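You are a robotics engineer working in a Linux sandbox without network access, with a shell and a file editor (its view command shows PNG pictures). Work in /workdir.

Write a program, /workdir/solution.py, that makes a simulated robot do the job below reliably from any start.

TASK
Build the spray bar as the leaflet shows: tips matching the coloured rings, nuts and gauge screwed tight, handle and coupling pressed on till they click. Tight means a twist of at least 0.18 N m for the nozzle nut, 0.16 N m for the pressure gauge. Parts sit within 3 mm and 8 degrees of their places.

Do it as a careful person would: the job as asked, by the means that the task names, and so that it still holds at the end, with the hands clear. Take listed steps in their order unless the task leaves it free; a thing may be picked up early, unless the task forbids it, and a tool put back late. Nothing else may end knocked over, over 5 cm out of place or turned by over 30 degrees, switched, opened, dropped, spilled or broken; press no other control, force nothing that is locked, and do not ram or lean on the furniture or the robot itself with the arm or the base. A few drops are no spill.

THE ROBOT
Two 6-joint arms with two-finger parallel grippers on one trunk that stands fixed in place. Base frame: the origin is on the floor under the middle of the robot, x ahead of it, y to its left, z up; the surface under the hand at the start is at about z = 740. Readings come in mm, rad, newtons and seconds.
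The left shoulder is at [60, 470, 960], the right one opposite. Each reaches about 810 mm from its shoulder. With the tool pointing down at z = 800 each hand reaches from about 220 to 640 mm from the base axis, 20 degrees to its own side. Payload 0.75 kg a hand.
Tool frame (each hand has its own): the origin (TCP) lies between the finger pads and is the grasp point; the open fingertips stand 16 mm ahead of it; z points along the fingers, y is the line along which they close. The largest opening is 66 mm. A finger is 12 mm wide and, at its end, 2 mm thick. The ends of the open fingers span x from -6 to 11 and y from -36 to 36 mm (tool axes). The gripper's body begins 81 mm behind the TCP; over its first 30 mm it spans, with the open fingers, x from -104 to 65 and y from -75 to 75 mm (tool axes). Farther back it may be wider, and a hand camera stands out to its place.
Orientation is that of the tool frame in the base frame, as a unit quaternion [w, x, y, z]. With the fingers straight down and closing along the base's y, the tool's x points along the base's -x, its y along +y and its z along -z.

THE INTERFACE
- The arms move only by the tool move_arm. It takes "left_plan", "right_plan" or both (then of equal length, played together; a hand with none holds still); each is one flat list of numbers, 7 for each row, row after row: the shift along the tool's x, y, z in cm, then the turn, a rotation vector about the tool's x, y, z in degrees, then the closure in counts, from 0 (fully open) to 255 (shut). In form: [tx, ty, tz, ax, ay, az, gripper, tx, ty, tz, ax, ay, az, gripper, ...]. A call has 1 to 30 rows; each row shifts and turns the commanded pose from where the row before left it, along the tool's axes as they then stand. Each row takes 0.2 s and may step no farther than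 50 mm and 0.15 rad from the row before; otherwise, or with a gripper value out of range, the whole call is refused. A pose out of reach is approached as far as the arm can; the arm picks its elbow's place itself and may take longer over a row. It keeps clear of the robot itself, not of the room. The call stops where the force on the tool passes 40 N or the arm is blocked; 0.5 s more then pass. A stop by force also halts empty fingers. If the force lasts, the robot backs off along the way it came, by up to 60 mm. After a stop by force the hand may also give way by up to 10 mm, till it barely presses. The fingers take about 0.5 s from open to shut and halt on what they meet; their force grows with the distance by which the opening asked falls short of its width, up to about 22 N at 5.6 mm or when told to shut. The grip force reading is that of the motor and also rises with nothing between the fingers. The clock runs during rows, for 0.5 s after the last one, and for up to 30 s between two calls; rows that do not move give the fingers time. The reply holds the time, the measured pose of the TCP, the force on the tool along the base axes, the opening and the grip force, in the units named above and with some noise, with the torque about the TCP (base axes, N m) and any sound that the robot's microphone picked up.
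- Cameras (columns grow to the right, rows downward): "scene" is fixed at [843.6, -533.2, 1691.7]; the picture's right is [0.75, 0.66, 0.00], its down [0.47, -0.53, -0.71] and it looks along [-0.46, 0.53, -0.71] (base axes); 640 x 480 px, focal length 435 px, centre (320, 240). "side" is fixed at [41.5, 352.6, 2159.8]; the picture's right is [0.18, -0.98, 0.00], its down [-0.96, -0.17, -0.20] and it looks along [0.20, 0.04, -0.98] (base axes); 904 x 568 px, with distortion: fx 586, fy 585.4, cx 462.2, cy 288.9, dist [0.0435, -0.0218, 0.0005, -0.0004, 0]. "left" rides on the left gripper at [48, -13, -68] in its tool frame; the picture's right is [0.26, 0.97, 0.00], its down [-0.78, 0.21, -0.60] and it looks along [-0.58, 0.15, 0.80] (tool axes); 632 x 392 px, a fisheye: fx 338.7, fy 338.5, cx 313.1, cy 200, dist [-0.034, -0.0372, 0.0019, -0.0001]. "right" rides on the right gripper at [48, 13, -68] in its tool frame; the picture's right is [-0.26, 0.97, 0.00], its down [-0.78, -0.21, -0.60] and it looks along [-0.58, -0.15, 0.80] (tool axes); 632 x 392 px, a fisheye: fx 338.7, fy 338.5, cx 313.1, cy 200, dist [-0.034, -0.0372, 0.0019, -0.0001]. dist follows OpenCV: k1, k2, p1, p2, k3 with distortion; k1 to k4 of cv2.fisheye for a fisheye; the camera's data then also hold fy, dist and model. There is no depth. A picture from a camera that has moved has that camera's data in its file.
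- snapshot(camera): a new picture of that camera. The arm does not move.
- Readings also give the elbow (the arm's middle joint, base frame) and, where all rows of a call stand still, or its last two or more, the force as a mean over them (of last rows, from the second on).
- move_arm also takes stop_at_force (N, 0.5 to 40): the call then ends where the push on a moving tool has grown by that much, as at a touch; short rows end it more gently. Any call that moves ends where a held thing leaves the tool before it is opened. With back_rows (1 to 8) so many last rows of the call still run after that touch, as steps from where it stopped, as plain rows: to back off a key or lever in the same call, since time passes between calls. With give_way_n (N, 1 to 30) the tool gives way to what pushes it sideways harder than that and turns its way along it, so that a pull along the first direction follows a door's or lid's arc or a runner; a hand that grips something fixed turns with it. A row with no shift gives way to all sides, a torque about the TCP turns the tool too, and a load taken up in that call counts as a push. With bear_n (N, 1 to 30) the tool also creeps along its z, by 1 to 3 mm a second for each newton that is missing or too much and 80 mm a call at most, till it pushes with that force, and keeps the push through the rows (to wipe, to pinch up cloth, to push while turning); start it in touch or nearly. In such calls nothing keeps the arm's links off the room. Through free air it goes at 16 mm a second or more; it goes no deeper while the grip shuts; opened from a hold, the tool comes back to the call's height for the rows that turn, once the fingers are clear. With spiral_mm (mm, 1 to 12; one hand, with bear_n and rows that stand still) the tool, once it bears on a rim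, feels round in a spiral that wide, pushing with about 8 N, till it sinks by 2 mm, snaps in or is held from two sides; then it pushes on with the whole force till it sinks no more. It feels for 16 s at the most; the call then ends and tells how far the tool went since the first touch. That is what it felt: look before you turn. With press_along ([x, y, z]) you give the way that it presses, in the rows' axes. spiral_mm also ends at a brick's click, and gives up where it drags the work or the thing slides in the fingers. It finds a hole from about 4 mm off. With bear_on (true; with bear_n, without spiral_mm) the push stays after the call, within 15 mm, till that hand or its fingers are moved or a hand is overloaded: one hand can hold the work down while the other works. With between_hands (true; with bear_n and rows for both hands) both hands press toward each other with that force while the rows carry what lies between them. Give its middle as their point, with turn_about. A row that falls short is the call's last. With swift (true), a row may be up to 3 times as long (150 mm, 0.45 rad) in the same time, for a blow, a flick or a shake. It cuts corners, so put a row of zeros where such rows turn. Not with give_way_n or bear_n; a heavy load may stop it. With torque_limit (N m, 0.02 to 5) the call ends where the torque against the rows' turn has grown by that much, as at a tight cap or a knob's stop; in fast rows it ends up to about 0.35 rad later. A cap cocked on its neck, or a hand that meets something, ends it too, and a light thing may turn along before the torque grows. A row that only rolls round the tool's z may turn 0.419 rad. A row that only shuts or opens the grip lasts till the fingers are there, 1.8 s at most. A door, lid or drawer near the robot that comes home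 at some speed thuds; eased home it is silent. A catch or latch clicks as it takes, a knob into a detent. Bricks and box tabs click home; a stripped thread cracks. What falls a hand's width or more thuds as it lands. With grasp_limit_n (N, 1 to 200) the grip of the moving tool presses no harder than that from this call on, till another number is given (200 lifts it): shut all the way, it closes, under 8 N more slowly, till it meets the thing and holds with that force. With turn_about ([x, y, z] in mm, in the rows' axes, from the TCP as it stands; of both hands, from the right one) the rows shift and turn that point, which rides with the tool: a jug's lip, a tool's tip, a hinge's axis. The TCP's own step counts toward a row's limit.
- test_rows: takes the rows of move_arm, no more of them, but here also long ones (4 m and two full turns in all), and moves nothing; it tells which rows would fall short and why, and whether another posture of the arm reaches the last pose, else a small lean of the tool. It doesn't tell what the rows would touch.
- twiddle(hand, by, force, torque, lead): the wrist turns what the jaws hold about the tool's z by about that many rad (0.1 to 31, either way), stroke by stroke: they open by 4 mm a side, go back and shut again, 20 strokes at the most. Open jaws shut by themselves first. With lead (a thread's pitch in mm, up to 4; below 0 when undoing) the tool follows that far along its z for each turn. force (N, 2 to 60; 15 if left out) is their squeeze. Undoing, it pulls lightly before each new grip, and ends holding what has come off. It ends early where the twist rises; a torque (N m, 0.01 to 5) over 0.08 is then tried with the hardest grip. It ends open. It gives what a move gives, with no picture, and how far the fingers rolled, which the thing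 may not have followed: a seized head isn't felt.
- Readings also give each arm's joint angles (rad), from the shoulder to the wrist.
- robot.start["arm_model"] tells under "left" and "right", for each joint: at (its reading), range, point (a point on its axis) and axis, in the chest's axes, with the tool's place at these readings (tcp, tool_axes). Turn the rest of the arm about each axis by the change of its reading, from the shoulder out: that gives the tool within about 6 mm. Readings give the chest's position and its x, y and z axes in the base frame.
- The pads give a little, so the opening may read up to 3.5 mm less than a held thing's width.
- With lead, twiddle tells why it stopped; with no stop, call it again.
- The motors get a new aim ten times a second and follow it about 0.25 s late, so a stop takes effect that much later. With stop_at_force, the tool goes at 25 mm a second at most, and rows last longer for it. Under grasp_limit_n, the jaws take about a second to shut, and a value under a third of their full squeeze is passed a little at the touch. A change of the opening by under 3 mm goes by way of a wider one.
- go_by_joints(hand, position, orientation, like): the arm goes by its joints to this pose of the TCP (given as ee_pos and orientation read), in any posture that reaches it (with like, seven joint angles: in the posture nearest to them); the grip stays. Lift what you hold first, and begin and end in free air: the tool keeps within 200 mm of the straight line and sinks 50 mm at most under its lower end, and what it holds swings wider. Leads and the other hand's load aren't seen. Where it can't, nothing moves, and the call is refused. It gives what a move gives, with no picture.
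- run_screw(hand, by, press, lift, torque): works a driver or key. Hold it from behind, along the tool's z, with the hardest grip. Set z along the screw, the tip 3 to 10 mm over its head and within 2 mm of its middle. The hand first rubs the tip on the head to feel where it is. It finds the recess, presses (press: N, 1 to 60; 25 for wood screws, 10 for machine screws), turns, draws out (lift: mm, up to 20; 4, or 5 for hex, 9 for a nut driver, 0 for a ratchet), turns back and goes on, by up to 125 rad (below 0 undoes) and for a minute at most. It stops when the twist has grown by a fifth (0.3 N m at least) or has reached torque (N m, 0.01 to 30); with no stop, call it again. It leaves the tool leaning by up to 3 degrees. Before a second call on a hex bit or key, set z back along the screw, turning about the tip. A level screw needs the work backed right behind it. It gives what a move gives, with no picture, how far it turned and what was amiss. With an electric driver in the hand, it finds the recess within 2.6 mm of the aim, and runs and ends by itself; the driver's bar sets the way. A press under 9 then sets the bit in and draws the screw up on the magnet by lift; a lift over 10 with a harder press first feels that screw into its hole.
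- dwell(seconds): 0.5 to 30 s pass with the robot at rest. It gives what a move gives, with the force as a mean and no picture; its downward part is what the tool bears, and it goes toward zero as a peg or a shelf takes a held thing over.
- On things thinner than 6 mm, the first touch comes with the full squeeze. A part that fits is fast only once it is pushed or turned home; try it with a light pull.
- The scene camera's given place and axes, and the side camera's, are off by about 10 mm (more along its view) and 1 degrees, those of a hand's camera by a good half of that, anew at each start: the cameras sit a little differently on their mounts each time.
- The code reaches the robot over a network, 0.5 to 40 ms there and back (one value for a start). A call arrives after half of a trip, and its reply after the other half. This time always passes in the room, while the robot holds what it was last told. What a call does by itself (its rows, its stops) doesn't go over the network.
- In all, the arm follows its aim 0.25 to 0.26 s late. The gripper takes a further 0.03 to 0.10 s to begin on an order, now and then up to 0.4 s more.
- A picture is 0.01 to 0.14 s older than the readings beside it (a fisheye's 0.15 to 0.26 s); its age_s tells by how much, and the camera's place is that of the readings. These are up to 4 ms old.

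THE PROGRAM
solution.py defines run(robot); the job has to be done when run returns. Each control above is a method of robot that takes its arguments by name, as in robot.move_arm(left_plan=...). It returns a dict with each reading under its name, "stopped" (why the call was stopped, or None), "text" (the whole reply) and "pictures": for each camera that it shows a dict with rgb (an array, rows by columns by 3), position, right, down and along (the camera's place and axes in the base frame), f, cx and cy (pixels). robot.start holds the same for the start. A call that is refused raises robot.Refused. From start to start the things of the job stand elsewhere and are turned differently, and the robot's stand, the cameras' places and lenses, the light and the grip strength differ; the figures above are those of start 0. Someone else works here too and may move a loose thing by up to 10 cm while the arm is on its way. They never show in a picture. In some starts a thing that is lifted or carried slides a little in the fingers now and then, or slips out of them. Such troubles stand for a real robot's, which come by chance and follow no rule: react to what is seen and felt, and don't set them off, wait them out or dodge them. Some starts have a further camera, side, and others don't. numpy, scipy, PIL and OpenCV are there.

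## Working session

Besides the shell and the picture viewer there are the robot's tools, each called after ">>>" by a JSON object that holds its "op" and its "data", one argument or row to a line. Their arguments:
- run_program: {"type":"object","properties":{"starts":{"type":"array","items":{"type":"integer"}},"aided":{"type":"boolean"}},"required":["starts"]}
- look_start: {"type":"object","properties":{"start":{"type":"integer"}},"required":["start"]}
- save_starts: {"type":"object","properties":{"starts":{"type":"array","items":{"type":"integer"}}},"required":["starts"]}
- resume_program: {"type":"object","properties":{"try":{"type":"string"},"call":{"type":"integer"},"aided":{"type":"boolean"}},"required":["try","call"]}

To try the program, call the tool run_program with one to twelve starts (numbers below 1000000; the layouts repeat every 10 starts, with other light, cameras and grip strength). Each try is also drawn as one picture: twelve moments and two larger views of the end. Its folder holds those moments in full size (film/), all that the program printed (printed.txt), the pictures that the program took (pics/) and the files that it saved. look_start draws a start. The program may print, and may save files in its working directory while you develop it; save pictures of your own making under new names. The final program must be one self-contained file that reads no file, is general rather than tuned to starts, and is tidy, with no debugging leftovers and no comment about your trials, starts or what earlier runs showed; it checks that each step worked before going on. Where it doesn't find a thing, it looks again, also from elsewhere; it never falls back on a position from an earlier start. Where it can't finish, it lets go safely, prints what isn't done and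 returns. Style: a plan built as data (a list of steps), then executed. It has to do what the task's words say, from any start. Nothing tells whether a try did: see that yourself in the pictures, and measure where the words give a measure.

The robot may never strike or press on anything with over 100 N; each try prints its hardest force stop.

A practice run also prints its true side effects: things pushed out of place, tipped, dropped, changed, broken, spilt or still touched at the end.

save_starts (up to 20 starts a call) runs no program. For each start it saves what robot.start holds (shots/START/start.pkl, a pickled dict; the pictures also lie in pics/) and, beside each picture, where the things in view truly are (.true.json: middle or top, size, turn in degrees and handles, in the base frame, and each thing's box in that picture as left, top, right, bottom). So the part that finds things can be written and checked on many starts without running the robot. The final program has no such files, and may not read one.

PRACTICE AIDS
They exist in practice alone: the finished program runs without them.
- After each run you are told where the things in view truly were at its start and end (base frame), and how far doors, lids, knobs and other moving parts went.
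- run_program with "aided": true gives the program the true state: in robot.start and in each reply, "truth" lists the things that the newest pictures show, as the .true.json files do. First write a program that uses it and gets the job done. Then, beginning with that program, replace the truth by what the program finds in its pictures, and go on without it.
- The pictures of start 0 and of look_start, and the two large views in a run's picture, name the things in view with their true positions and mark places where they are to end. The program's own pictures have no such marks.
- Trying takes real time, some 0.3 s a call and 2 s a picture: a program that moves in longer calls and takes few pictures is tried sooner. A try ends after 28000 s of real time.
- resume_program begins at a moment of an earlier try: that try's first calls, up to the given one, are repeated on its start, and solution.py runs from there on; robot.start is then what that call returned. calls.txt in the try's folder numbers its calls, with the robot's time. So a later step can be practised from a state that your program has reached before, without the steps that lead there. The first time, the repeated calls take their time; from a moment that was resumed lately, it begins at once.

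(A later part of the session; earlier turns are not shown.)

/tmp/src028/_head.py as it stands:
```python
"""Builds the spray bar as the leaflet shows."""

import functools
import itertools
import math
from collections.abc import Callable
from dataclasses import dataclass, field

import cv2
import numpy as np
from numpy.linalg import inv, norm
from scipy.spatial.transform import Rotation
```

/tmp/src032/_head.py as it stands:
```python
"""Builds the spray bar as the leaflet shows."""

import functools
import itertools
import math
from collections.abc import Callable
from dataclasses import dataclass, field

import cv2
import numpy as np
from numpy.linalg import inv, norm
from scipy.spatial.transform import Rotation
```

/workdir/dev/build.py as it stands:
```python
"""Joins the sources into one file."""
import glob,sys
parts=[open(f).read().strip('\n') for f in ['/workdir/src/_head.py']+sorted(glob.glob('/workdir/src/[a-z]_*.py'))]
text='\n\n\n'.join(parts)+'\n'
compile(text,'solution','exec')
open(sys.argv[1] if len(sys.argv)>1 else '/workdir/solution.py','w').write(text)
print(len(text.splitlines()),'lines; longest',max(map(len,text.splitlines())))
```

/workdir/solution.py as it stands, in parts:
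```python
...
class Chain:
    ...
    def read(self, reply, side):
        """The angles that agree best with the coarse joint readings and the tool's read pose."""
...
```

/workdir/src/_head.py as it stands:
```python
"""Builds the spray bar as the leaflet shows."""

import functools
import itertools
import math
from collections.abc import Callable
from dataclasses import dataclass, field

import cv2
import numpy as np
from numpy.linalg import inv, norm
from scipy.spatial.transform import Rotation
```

View /workdir/v/a.png

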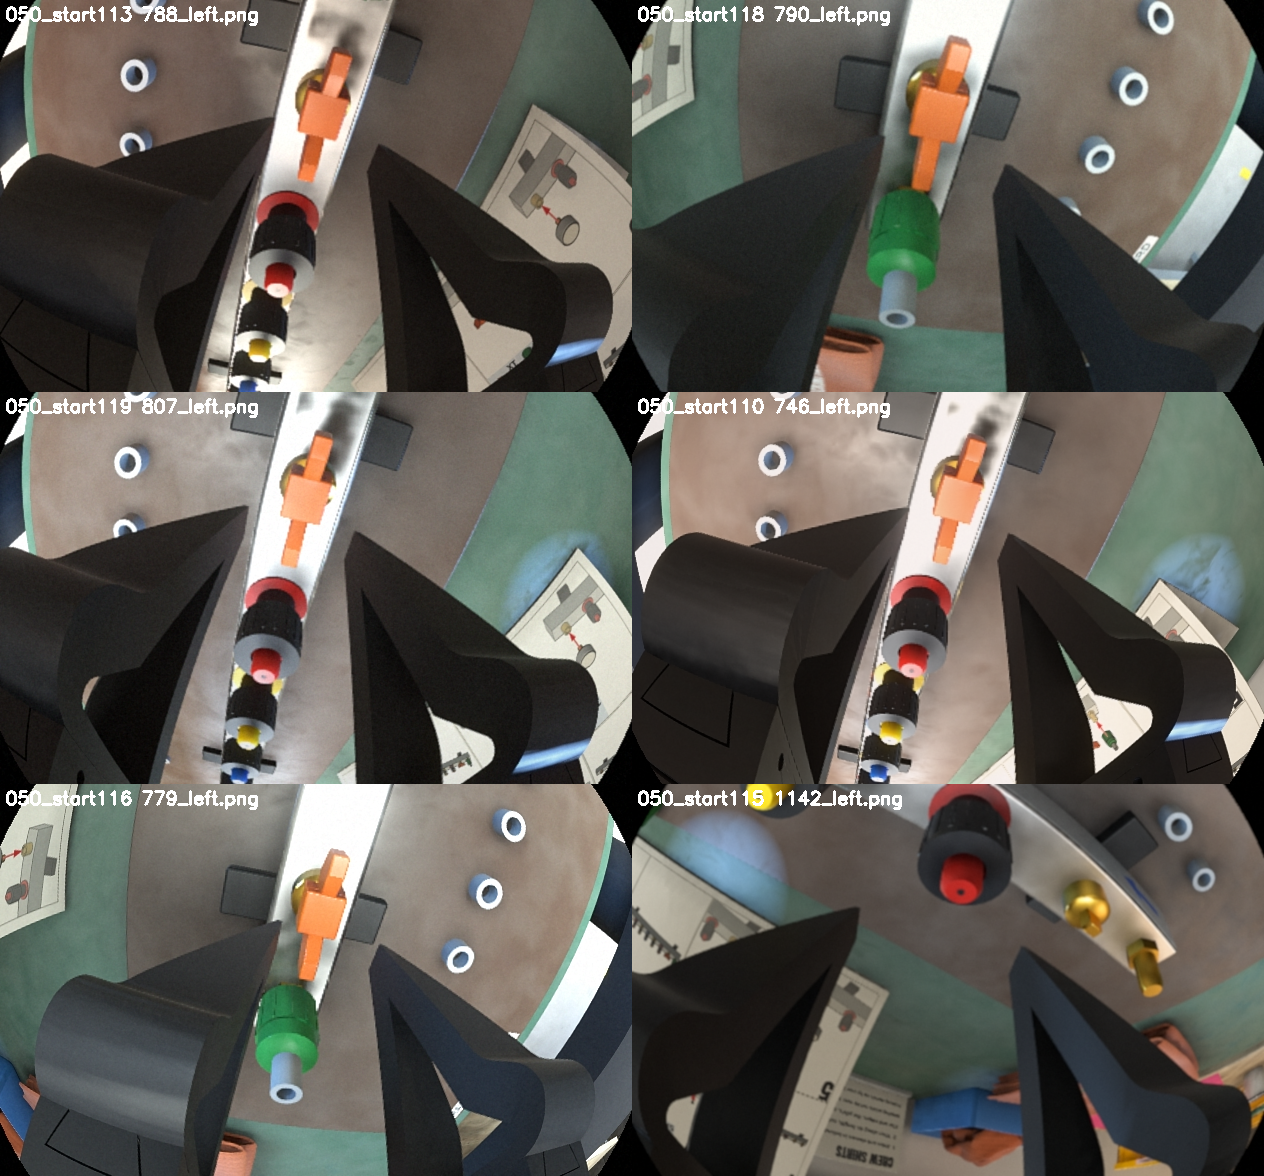

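```bash
cd /workdir && python dev/build.py && cp solution.py dev/final_v3.py && diff dev/final_v2.py solution.py; python -c "import ast;ast.parse(open('/workdir/solution.py').read())"; wc -l solution.py
```

```text
2105 lines; longest 120
1763c1763
<     free: float             # the angle that it turns before it can be tight
---
>     free: float             # the angle that it still has to turn before it can be tight
1769c1769
<         return (self.torque + 0.13 - max(twist, 0)) / 1.6
---
>         return max(self.free, (self.torque + 0.13 - max(twist, 0)) / 1.6)
1772,1773c1772,1774
<         """Whether the latest twist is enough, or the fingers keep slipping at a twist that is."""
<         return twists[-1] > self.torque or np.mean(twists) > 0.65 * self.torque
---
>         """Whether the latest twist is ample, or the twist was enough some steps ago and the fingers slip since."""
>         slipping = max(twists[:2]) > 0.6 * self.torque and np.mean(twists) > 0.37 * self.torque
>         return twists[-1] > self.torque or slipping
2033c2034
<         turned, twists, tight = 0.0, [0.0] * 5, False
---
>         turned, twists, tight = 0.0, [0.0] * 6, False
2035c2036
<             if turned > 2 * thread.free + 6:
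---
>             if turned > 25:
2044c2045
<                 step = min(sweep - angle, max(thread.free - turned, thread.safe_turn(twists[-1])))
---
>                 step = min(sweep - angle, thread.safe_turn(twists[-1]))
2048c2049
<                 tight = thread.tight(twists)
---
>                 thread.free, tight = thread.free - step, thread.tight(twists)
2105 solution.py
```

>>> {"op": "run_program", "data": {
  "starts": [125,124,121,122]
}}

```text
start 125: the program ran to its end; ended at 1210 s after 690 calls; force stops 0; side effects: none; picture: runs/052_start125/film.png
truly, at the start (base frame, mm): nozzle strainer middle [554.0, -69.0, 764.0], turned 130.0 degrees; red spray tip middle [329.0, 2.0, 759.0], turned 94.0 degrees; nozzle strainer middle [332.0, 83.0, 764.0], turned 61.0 degrees; yellow spray tip middle [294.0, -299.0, 759.0], turned 77.0 degrees; nozzle strainer middle [285.0, -41.0, 764.0], turned 135.0 degrees; blue spray tip middle [317.0, -346.0, 759.0], turned -15.0 degrees; nozzle strainer middle [312.0, 295.0, 764.0], turned 5.0 degrees; yellow spray tip middle [306.0, -212.0, 759.0], turned -104.0 degrees; nozzle strainer middle [414.0, 257.0, 764.0], turned -106.0 degrees; red spray tip middle [345.0, -543.0, 759.0], turned -37.0 degrees; nozzle nut middle [527.0, 274.0, 760.0], turned -136.0 degrees; nozzle nut middle [363.0, 256.0, 760.0], turned 29.0 degrees; nozzle nut middle [403.0, 355.0, 756.0], turned -110.0 degrees; nozzle nut middle [273.0, 144.0, 760.0], turned 0.0 degrees; nozzle nut middle [599.0, 196.0, 758.0], turned -138.0 degrees; pressure gauge middle [416.0, -510.0, 771.0], turned -20.0 degrees
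truly, at the end (base frame, mm): nozzle strainer middle [471.0, -135.0, 818.0], turned 127.0 degrees; red spray tip middle [470.0, 4.0, 840.0], turned 53.0 degrees; nozzle strainer middle [470.0, -207.0, 818.0], turned 35.0 degrees; yellow spray tip middle [471.0, -66.0, 840.0], turned 76.0 degrees; nozzle strainer middle [469.0, -276.0, 818.0], turned 93.0 degrees; blue spray tip middle [470.0, -136.0, 840.0], turned -6.0 degrees; nozzle strainer middle [470.0, 4.0, 818.0], turned 25.0 degrees; yellow spray tip middle [470.0, -206.0, 840.0], turned -114.0 degrees; red spray tip middle [469.0, -276.0, 840.0], turned 2.0 degrees; nozzle nut middle [470.0, -136.0, 829.0], turned 158.0 degrees; nozzle nut middle [470.0, -206.0, 829.0], turned -41.0 degrees; nozzle nut middle [470.0, -66.0, 829.0], turned 89.0 degrees; nozzle nut middle [470.0, -276.0, 829.0], turned -77.0 degrees; nozzle nut middle [471.0, 4.0, 829.0], turned 160.0 degrees; pressure gauge middle [470.0, -351.0, 825.0], turned 35.0 degrees; hose coupling middle [471.0, 139.0, 835.0], turned 17.0 degrees
the spray bar is built

start 124: the program ran to its end; ended at 1316 s after 760 calls; force stops 0; side effects: none; picture: runs/052_start124/film.png
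truly, at the start (base frame, mm): nozzle strainer middle [315.0, 4.0, 764.0], turned 10.0 degrees; red spray tip middle [625.0, -156.0, 759.0], turned -142.0 degrees; nozzle strainer middle [607.0, 412.0, 764.0], turned -50.0 degrees; yellow spray tip middle [396.0, -342.0, 759.0], turned -36.0 degrees; nozzle strainer middle [615.0, 286.0, 764.0], turned -35.0 degrees; blue spray tip middle [489.0, -501.0, 748.0], turned 172.0 degrees; nozzle strainer middle [369.0, -41.0, 764.0], turned -131.0 degrees; yellow spray tip middle [686.0, -323.0, 751.0], turned -90.0 degrees; nozzle strainer middle [356.0, 350.0, 764.0], turned -54.0 degrees; red spray tip middle [359.0, 81.0, 759.0], turned 48.0 degrees; nozzle nut middle [329.0, 195.0, 760.0], turned -136.0 degrees; nozzle nut middle [481.0, 387.0, 760.0], turned -165.0 degrees; nozzle nut middle [385.0, 34.0, 760.0], turned 8.0 degrees; nozzle nut middle [698.0, 313.0, 752.0], turned -115.0 degrees; nozzle nut middle [329.0, 249.0, 760.0], turned 80.0 degrees; pressure gauge middle [618.0, -307.0, 771.0], turned 101.0 degrees
truly, at the end (base frame, mm): nozzle strainer middle [520.0, -104.0, 818.0], turned -8.0 degrees; red spray tip middle [520.0, 105.0, 840.0], turned -86.0 degrees; nozzle strainer middle [521.0, 35.0, 818.0], turned -98.0 degrees; yellow spray tip middle [520.0, -104.0, 840.0], turned 8.0 degrees; nozzle strainer middle [521.0, 105.0, 818.0], turned -47.0 degrees; blue spray tip middle [521.0, -34.0, 840.0], turned -74.0 degrees; nozzle strainer middle [520.0, -174.0, 818.0], turned -159.0 degrees; yellow spray tip middle [521.0, 35.0, 840.0], turned -37.0 degrees; nozzle strainer middle [521.0, -34.0, 818.0], turned 134.0 degrees; red spray tip middle [520.0, -174.0, 840.0], turned 12.0 degrees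; nozzle nut middle [521.0, -35.0, 829.0], turned 59.0 degrees; nozzle nut middle [521.0, -105.0, 829.0], turned 103.0 degrees; nozzle nut middle [520.0, -175.0, 829.0], turned -39.0 degrees; nozzle nut middle [521.0, 105.0, 829.0], turned -161.0 degrees; nozzle nut middle [521.0, 35.0, 829.0], turned -73.0 degrees; pressure gauge middle [520.0, -250.0, 825.0], turned 140.0 degrees
put the matching tip in nozzle 3: the blue tip is not as it was seen before
the spray bar is built

start 121: the program ran to its end; ended at 1369 s after 790 calls; force stops 0; side effects: none; picture: runs/052_start121/film.png
truly, at the start (base frame, mm): nozzle strainer middle [398.0, 362.0, 764.0], turned 109.0 degrees; red spray tip middle [616.0, 7.0, 759.0], turned 15.0 degrees; nozzle strainer middle [399.0, 459.0, 756.0], turned 32.0 degrees; yellow spray tip middle [353.0, -351.0, 759.0], turned -123.0 degrees; nozzle strainer middle [438.0, 7.0, 764.0], turned 101.0 degrees; blue spray tip middle [318.0, -190.0, 759.0], turned -80.0 degrees; nozzle strainer middle [342.0, 270.0, 764.0], turned -167.0 degrees; yellow spray tip middle [423.0, -35.0, 759.0], turned -20.0 degrees; nozzle strainer middle [596.0, 213.0, 764.0], turned -70.0 degrees; red spray tip middle [392.0, -97.0, 759.0], turned -23.0 degrees; nozzle nut middle [675.0, 178.0, 752.0], turned 45.0 degrees; nozzle nut middle [432.0, 302.0, 760.0], turned -144.0 degrees; nozzle nut middle [357.0, 95.0, 760.0], turned -19.0 degrees; nozzle nut middle [695.0, 256.0, 752.0], turned 89.0 degrees; nozzle nut middle [523.0, 378.0, 760.0], turned -177.0 degrees; pressure gauge middle [589.0, -481.0, 771.0], turned 81.0 degrees
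truly, at the end (base frame, mm): nozzle strainer middle [506.0, -82.0, 818.0], turned -50.0 degrees; red spray tip middle [517.0, -222.0, 840.0], turned -102.0 degrees; nozzle strainer middle [511.0, -152.0, 818.0], turned -43.0 degrees; yellow spray tip middle [511.0, -152.0, 840.0], turned -116.0 degrees; nozzle strainer middle [494.0, 58.0, 818.0], turned 8.0 degrees; blue spray tip middle [506.0, -81.0, 840.0], turned -59.0 degrees; nozzle strainer middle [517.0, -221.0, 818.0], turned 122.0 degrees; yellow spray tip middle [500.0, -12.0, 840.0], turned 52.0 degrees; nozzle strainer middle [500.0, -12.0, 818.0], turned -98.0 degrees; red spray tip middle [494.0, 58.0, 840.0], turned -8.0 degrees; nozzle nut middle [494.0, 58.0, 829.0], turned 5.0 degrees; nozzle nut middle [512.0, -152.0, 829.0], turned 159.0 degrees; nozzle nut middle [518.0, -222.0, 829.0], turned -72.0 degrees; nozzle nut middle [500.0, -12.0, 829.0], turned 40.0 degrees; nozzle nut middle [506.0, -82.0, 829.0], turned 3.0 degrees; pressure gauge middle [524.0, -296.0, 825.0], turned 138.0 degrees
put a strainer in nozzle 1: the fingers did not close on the strainer as they should
put a strainer in nozzle 1: the strainer is not as it was seen before
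the spray bar is built

start 122: the program ran to its end; ended at 1963 s after 1088 calls; force stops 3, the hardest at 40 N; side effects: none; picture: runs/052_start122/film.png
truly, at the start (base frame, mm): nozzle strainer middle [434.0, 313.0, 764.0], turned 171.0 degrees; red spray tip middle [599.0, -400.0, 759.0], turned 124.0 degrees; nozzle strainer middle [445.0, -44.0, 764.0], turned 175.0 degrees; yellow spray tip middle [363.0, -239.0, 759.0], turned 125.0 degrees; nozzle strainer middle [438.0, 88.0, 764.0], turned 6.0 degrees; blue spray tip middle [696.0, -431.0, 748.0], turned 93.0 degrees; nozzle strainer middle [612.0, 107.0, 764.0], turned 123.0 degrees; yellow spray tip middle [383.0, -476.0, 759.0], turned -96.0 degrees; nozzle strainer middle [619.0, 149.0, 764.0], turned 26.0 degrees; red spray tip middle [324.0, -102.0, 759.0], turned 113.0 degrees; nozzle nut middle [384.0, 296.0, 760.0], turned -127.0 degrees; nozzle nut middle [622.0, 292.0, 760.0], turned 19.0 degrees; nozzle nut middle [338.0, 128.0, 760.0], turned -92.0 degrees; nozzle nut middle [361.0, 205.0, 760.0], turned -134.0 degrees; nozzle nut middle [486.0, 301.0, 760.0], turned 35.0 degrees; pressure gauge middle [628.0, -483.0, 771.0], turned 95.0 degrees
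truly, at the end (base frame, mm): red spray tip middle [524.0, -274.0, 840.0], turned 139.0 degrees; nozzle strainer middle [524.0, -274.0, 818.0], turned 145.0 degrees; yellow spray tip middle [543.0, -66.0, 840.0], turned -11.0 degrees; nozzle strainer middle [530.0, -205.0, 818.0], turned -24.0 degrees; blue spray tip middle [538.0, -136.0, 840.0], turned 133.0 degrees; nozzle strainer middle [543.0, -65.0, 818.0], turned 132.0 degrees; yellow spray tip middle [530.0, -205.0, 840.0], turned -68.0 degrees; nozzle strainer middle [537.0, -135.0, 818.0], turned -31.0 degrees; red spray tip middle [550.0, 4.0, 840.0], turned 104.0 degrees; nozzle nut middle [524.0, -275.0, 829.0], turned 136.0 degrees; nozzle nut middle [551.0, 4.0, 829.0], turned -48.0 degrees; nozzle nut middle [530.0, -205.0, 829.0], turned -145.0 degrees; nozzle nut middle [544.0, -66.0, 829.0], turned -175.0 degrees; nozzle nut middle [537.0, -135.0, 829.0], turned 29.0 degrees; pressure gauge middle [517.0, -349.0, 825.0], turned 52.0 degrees; hose coupling middle [564.0, 138.0, 836.0], turned -131.0 degrees
put a strainer in nozzle 3: the fingers did not close on the strainer as they should
put a strainer in nozzle 3: the strainer is not as it was seen before
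put the matching tip in nozzle 4: the yellow tip does not sit in its place
put the matching tip in nozzle 4: the yellow tip is not as it was seen before
put the matching tip in nozzle 4: the yellow tip is not as it was seen before
put a nut on nozzle 3: the blue tip does not show in its nozzle
put a nut on nozzle 3: the nozzle must be filled again
put the matching tip in nozzle 3: the left arm was stopped: stopped in row 5 (left hand): the force on the tool passed its limit at 40 N (the readings are from after the stop); the commanded pose is now the measured one
put the matching tip in nozzle 3: the left arm was stopped: stopped in row 5 (left hand): the force on the tool passed its limit at 40 N (the readings are from after the stop); the commanded pose is now the measured one
put the matching tip in nozzle 3: the left arm was stopped: stopped in row 6 (left hand): the force on the tool passed its limit at 40 N (the readings are from after the stop); the commanded pose is now the measured one
the spray bar is built
```

```bash
cd /workdir && ls runs | tail -5 && cat runs/052_start122/printed.txt | cut -c1-200 && python dev/ends.py runs/052_start125 runs/052_start124 runs/052_start121 runs/052_start122 2>&1 | tail -3; cat dev/ends.py | head -30
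```

```text
051_start106
052_start121
052_start122
052_start124
052_start125
put a strainer in nozzle 3: the fingers did not close on the strainer as they should
put a strainer in nozzle 3: the strainer is not as it was seen before
put the matching tip in nozzle 4: the yellow tip does not sit in its place
put the matching tip in nozzle 4: the yellow tip is not as it was seen before
put the matching tip in nozzle 4: the yellow tip is not as it was seen before
put a nut on nozzle 3: the blue tip does not show in its nozzle
put a nut on nozzle 3: the nozzle must be filled again
put the matching tip in nozzle 3: the left arm was stopped: stopped in row 5 (left hand): the force on the tool passed its limit at 40 N (the readings are from after the stop); the commanded pose is n
put the matching tip in nozzle 3: the left arm was stopped: stopped in row 5 (left hand): the force on the tool passed its limit at 40 N (the readings are from after the stop); the commanded pose is n
put the matching tip in nozzle 3: the left arm was stopped: stopped in row 6 (left hand): the force on the tool passed its limit at 40 N (the readings are from after the stop); the commanded pose is n
the spray bar is built
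    im=cv2.imread(f'/workdir/runs/{r}/film.png')[600:1000]
       ~~~~~~~~~~~~~~~~~~~~~~~~~~~~~~~~~~~~~~~~~^^^^^^^^^^
TypeError: 'NoneType' object is not subscriptable
"""Stacks the large end view (left half) of several runs, enlarged round the bar."""
import sys,cv2,numpy as np
out=[]
for r in sys.argv[1:]:
    im=cv2.imread(f'/workdir/runs/{r}/film.png')[600:1000]
    a=cv2.resize(im[90:390,110:590],None,fx=1.5,fy=1.5,interpolation=cv2.INTER_CUBIC)
    cv2.putText(a,r,(5,20),0,0.7,(255,255,255),2)
    out.append(a)
if len(out)%2: out.append(out[0]*0)
cv2.imwrite('/workdir/v/a.png',np.vstack([np.hstack(out[i:i+2]) for i in range(0,len(out),2)]))
```

View /workdir/runs/052_start122/film.png

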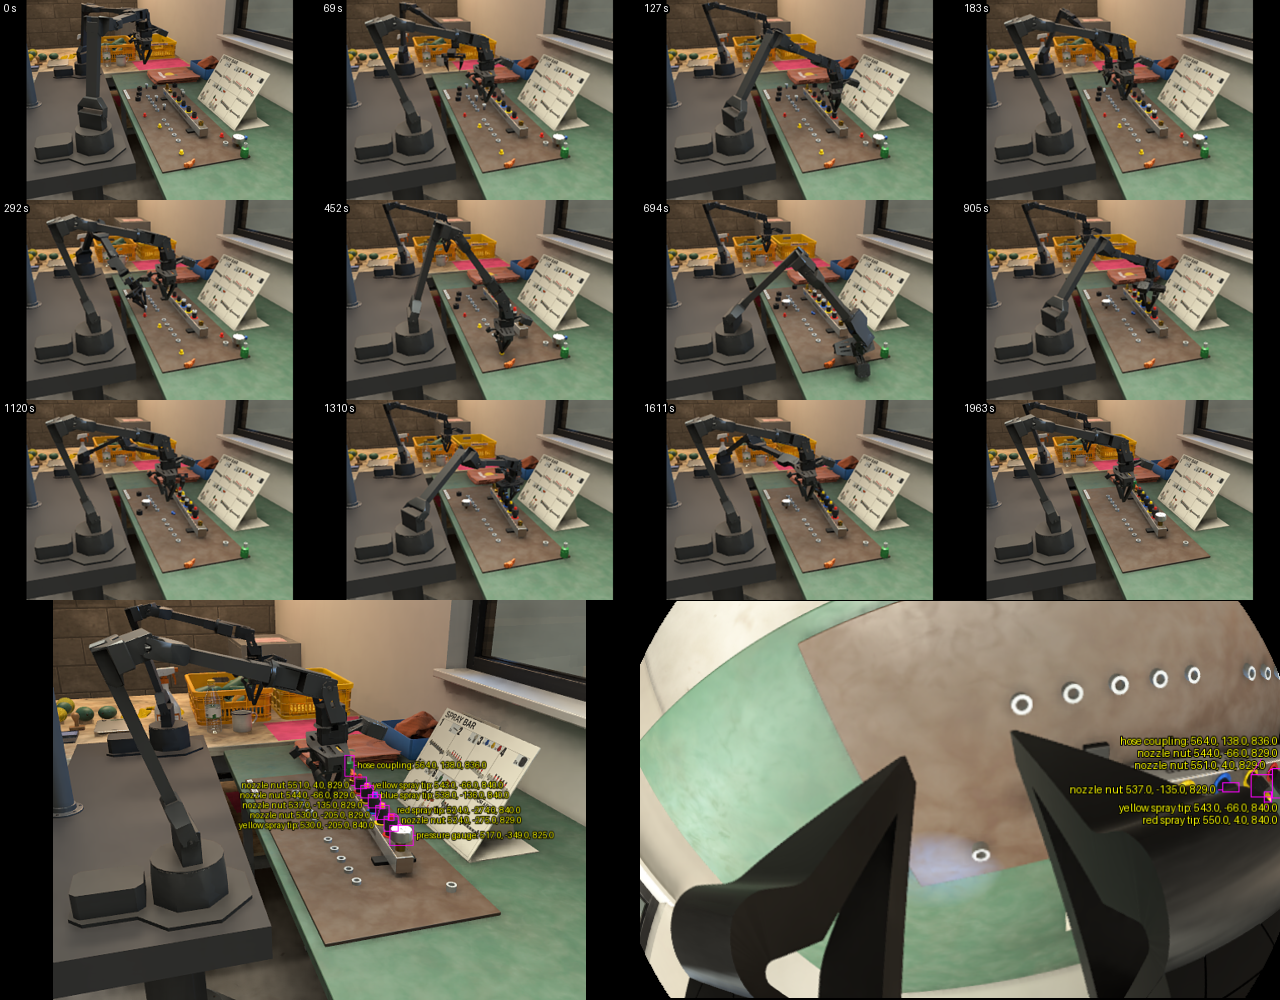

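```bash
cd /workdir && cat dev/last.py | head -30; python dev/last.py 052_start125 052_start124 052_start121 052_start122; ls runs/052_start122 runs/052_start122/pics | head -20; ls runs/052_start122/pics | wc -l; ls runs/052_start125/pics | wc -l; head -5 runs/052_start122/calls.txt | cut -c1-200
```

```text
"""The last close-up of several runs."""
import sys,glob,cv2,numpy as np
out=[]
for r in sys.argv[1:]:
    f=sorted(glob.glob(f'/workdir/runs/{r}/pics/*.png'),key=lambda p:int(p.split('/')[-1].split('_')[0]))[-1]
    a=cv2.imread(f); cv2.putText(a,r+' '+f.split('/')[-1],(5,20),0,0.6,(255,255,255),2); out.append(a)
if len(out)%2: out.append(out[0]*0)
cv2.imwrite('/workdir/v/a.png',np.vstack([np.hstack(out[i:i+2]) for i in range(0,len(out),2)]))
runs/052_start122:
calls.txt
film
film.png
pics
printed.txt
solution.py

runs/052_start122/pics:
000_left.json
000_left.png
000_right.json
000_right.png
000_scene.json
000_scene.png
000_side.json
000_side.png
002_right.json
002_right.png
005_right.json
270
174
1 1.8 s move_arm
2 1.8 s snapshot
3 5.4 s move_arm
4 5.4 s snapshot
5 8.7 s move_arm
```

View /workdir/v/a.png

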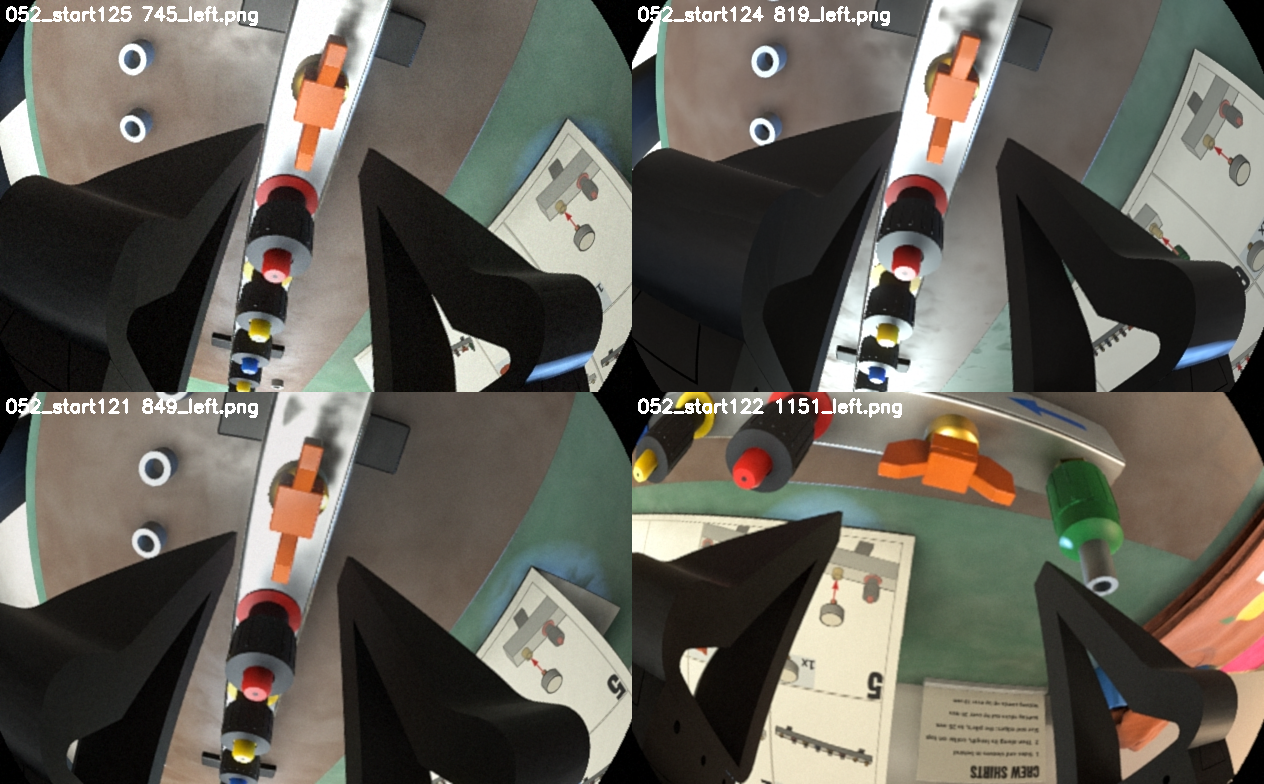

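```bash
cd /workdir && python - <<'E'
import glob,cv2,numpy as np
def sheet(r,lo,hi,out,cols=6,w=316,h=196):
    fs=sorted(glob.glob(f'runs/{r}/pics/*.png'),key=lambda p:int(p.split('/')[-1].split('_')[0]))
    fs=[f for f in fs if lo<=int(f.split('/')[-1].split('_')[0])<=hi and ('left' in f or 'right' in f)]
    ims=[]
    for f in fs:
        a=cv2.resize(cv2.imread(f),(w,h),interpolation=cv2.INTER_AREA); cv2.putText(a,f.split('/')[-1][:-4],(3,14),0,0.5,(0,255,255),1); ims.append(a)
    while len(ims)%cols: ims.append(ims[0]*0)
    cv2.imwrite(out,np.vstack([np.hstack(ims[i:i+cols]) for i in range(0,len(ims),cols)])); print(len(fs))
sheet('052_start122',230,760,'v/a.png')
sheet('052_start125',60,260,'v/b.png')
E
```

```text
66
27
```

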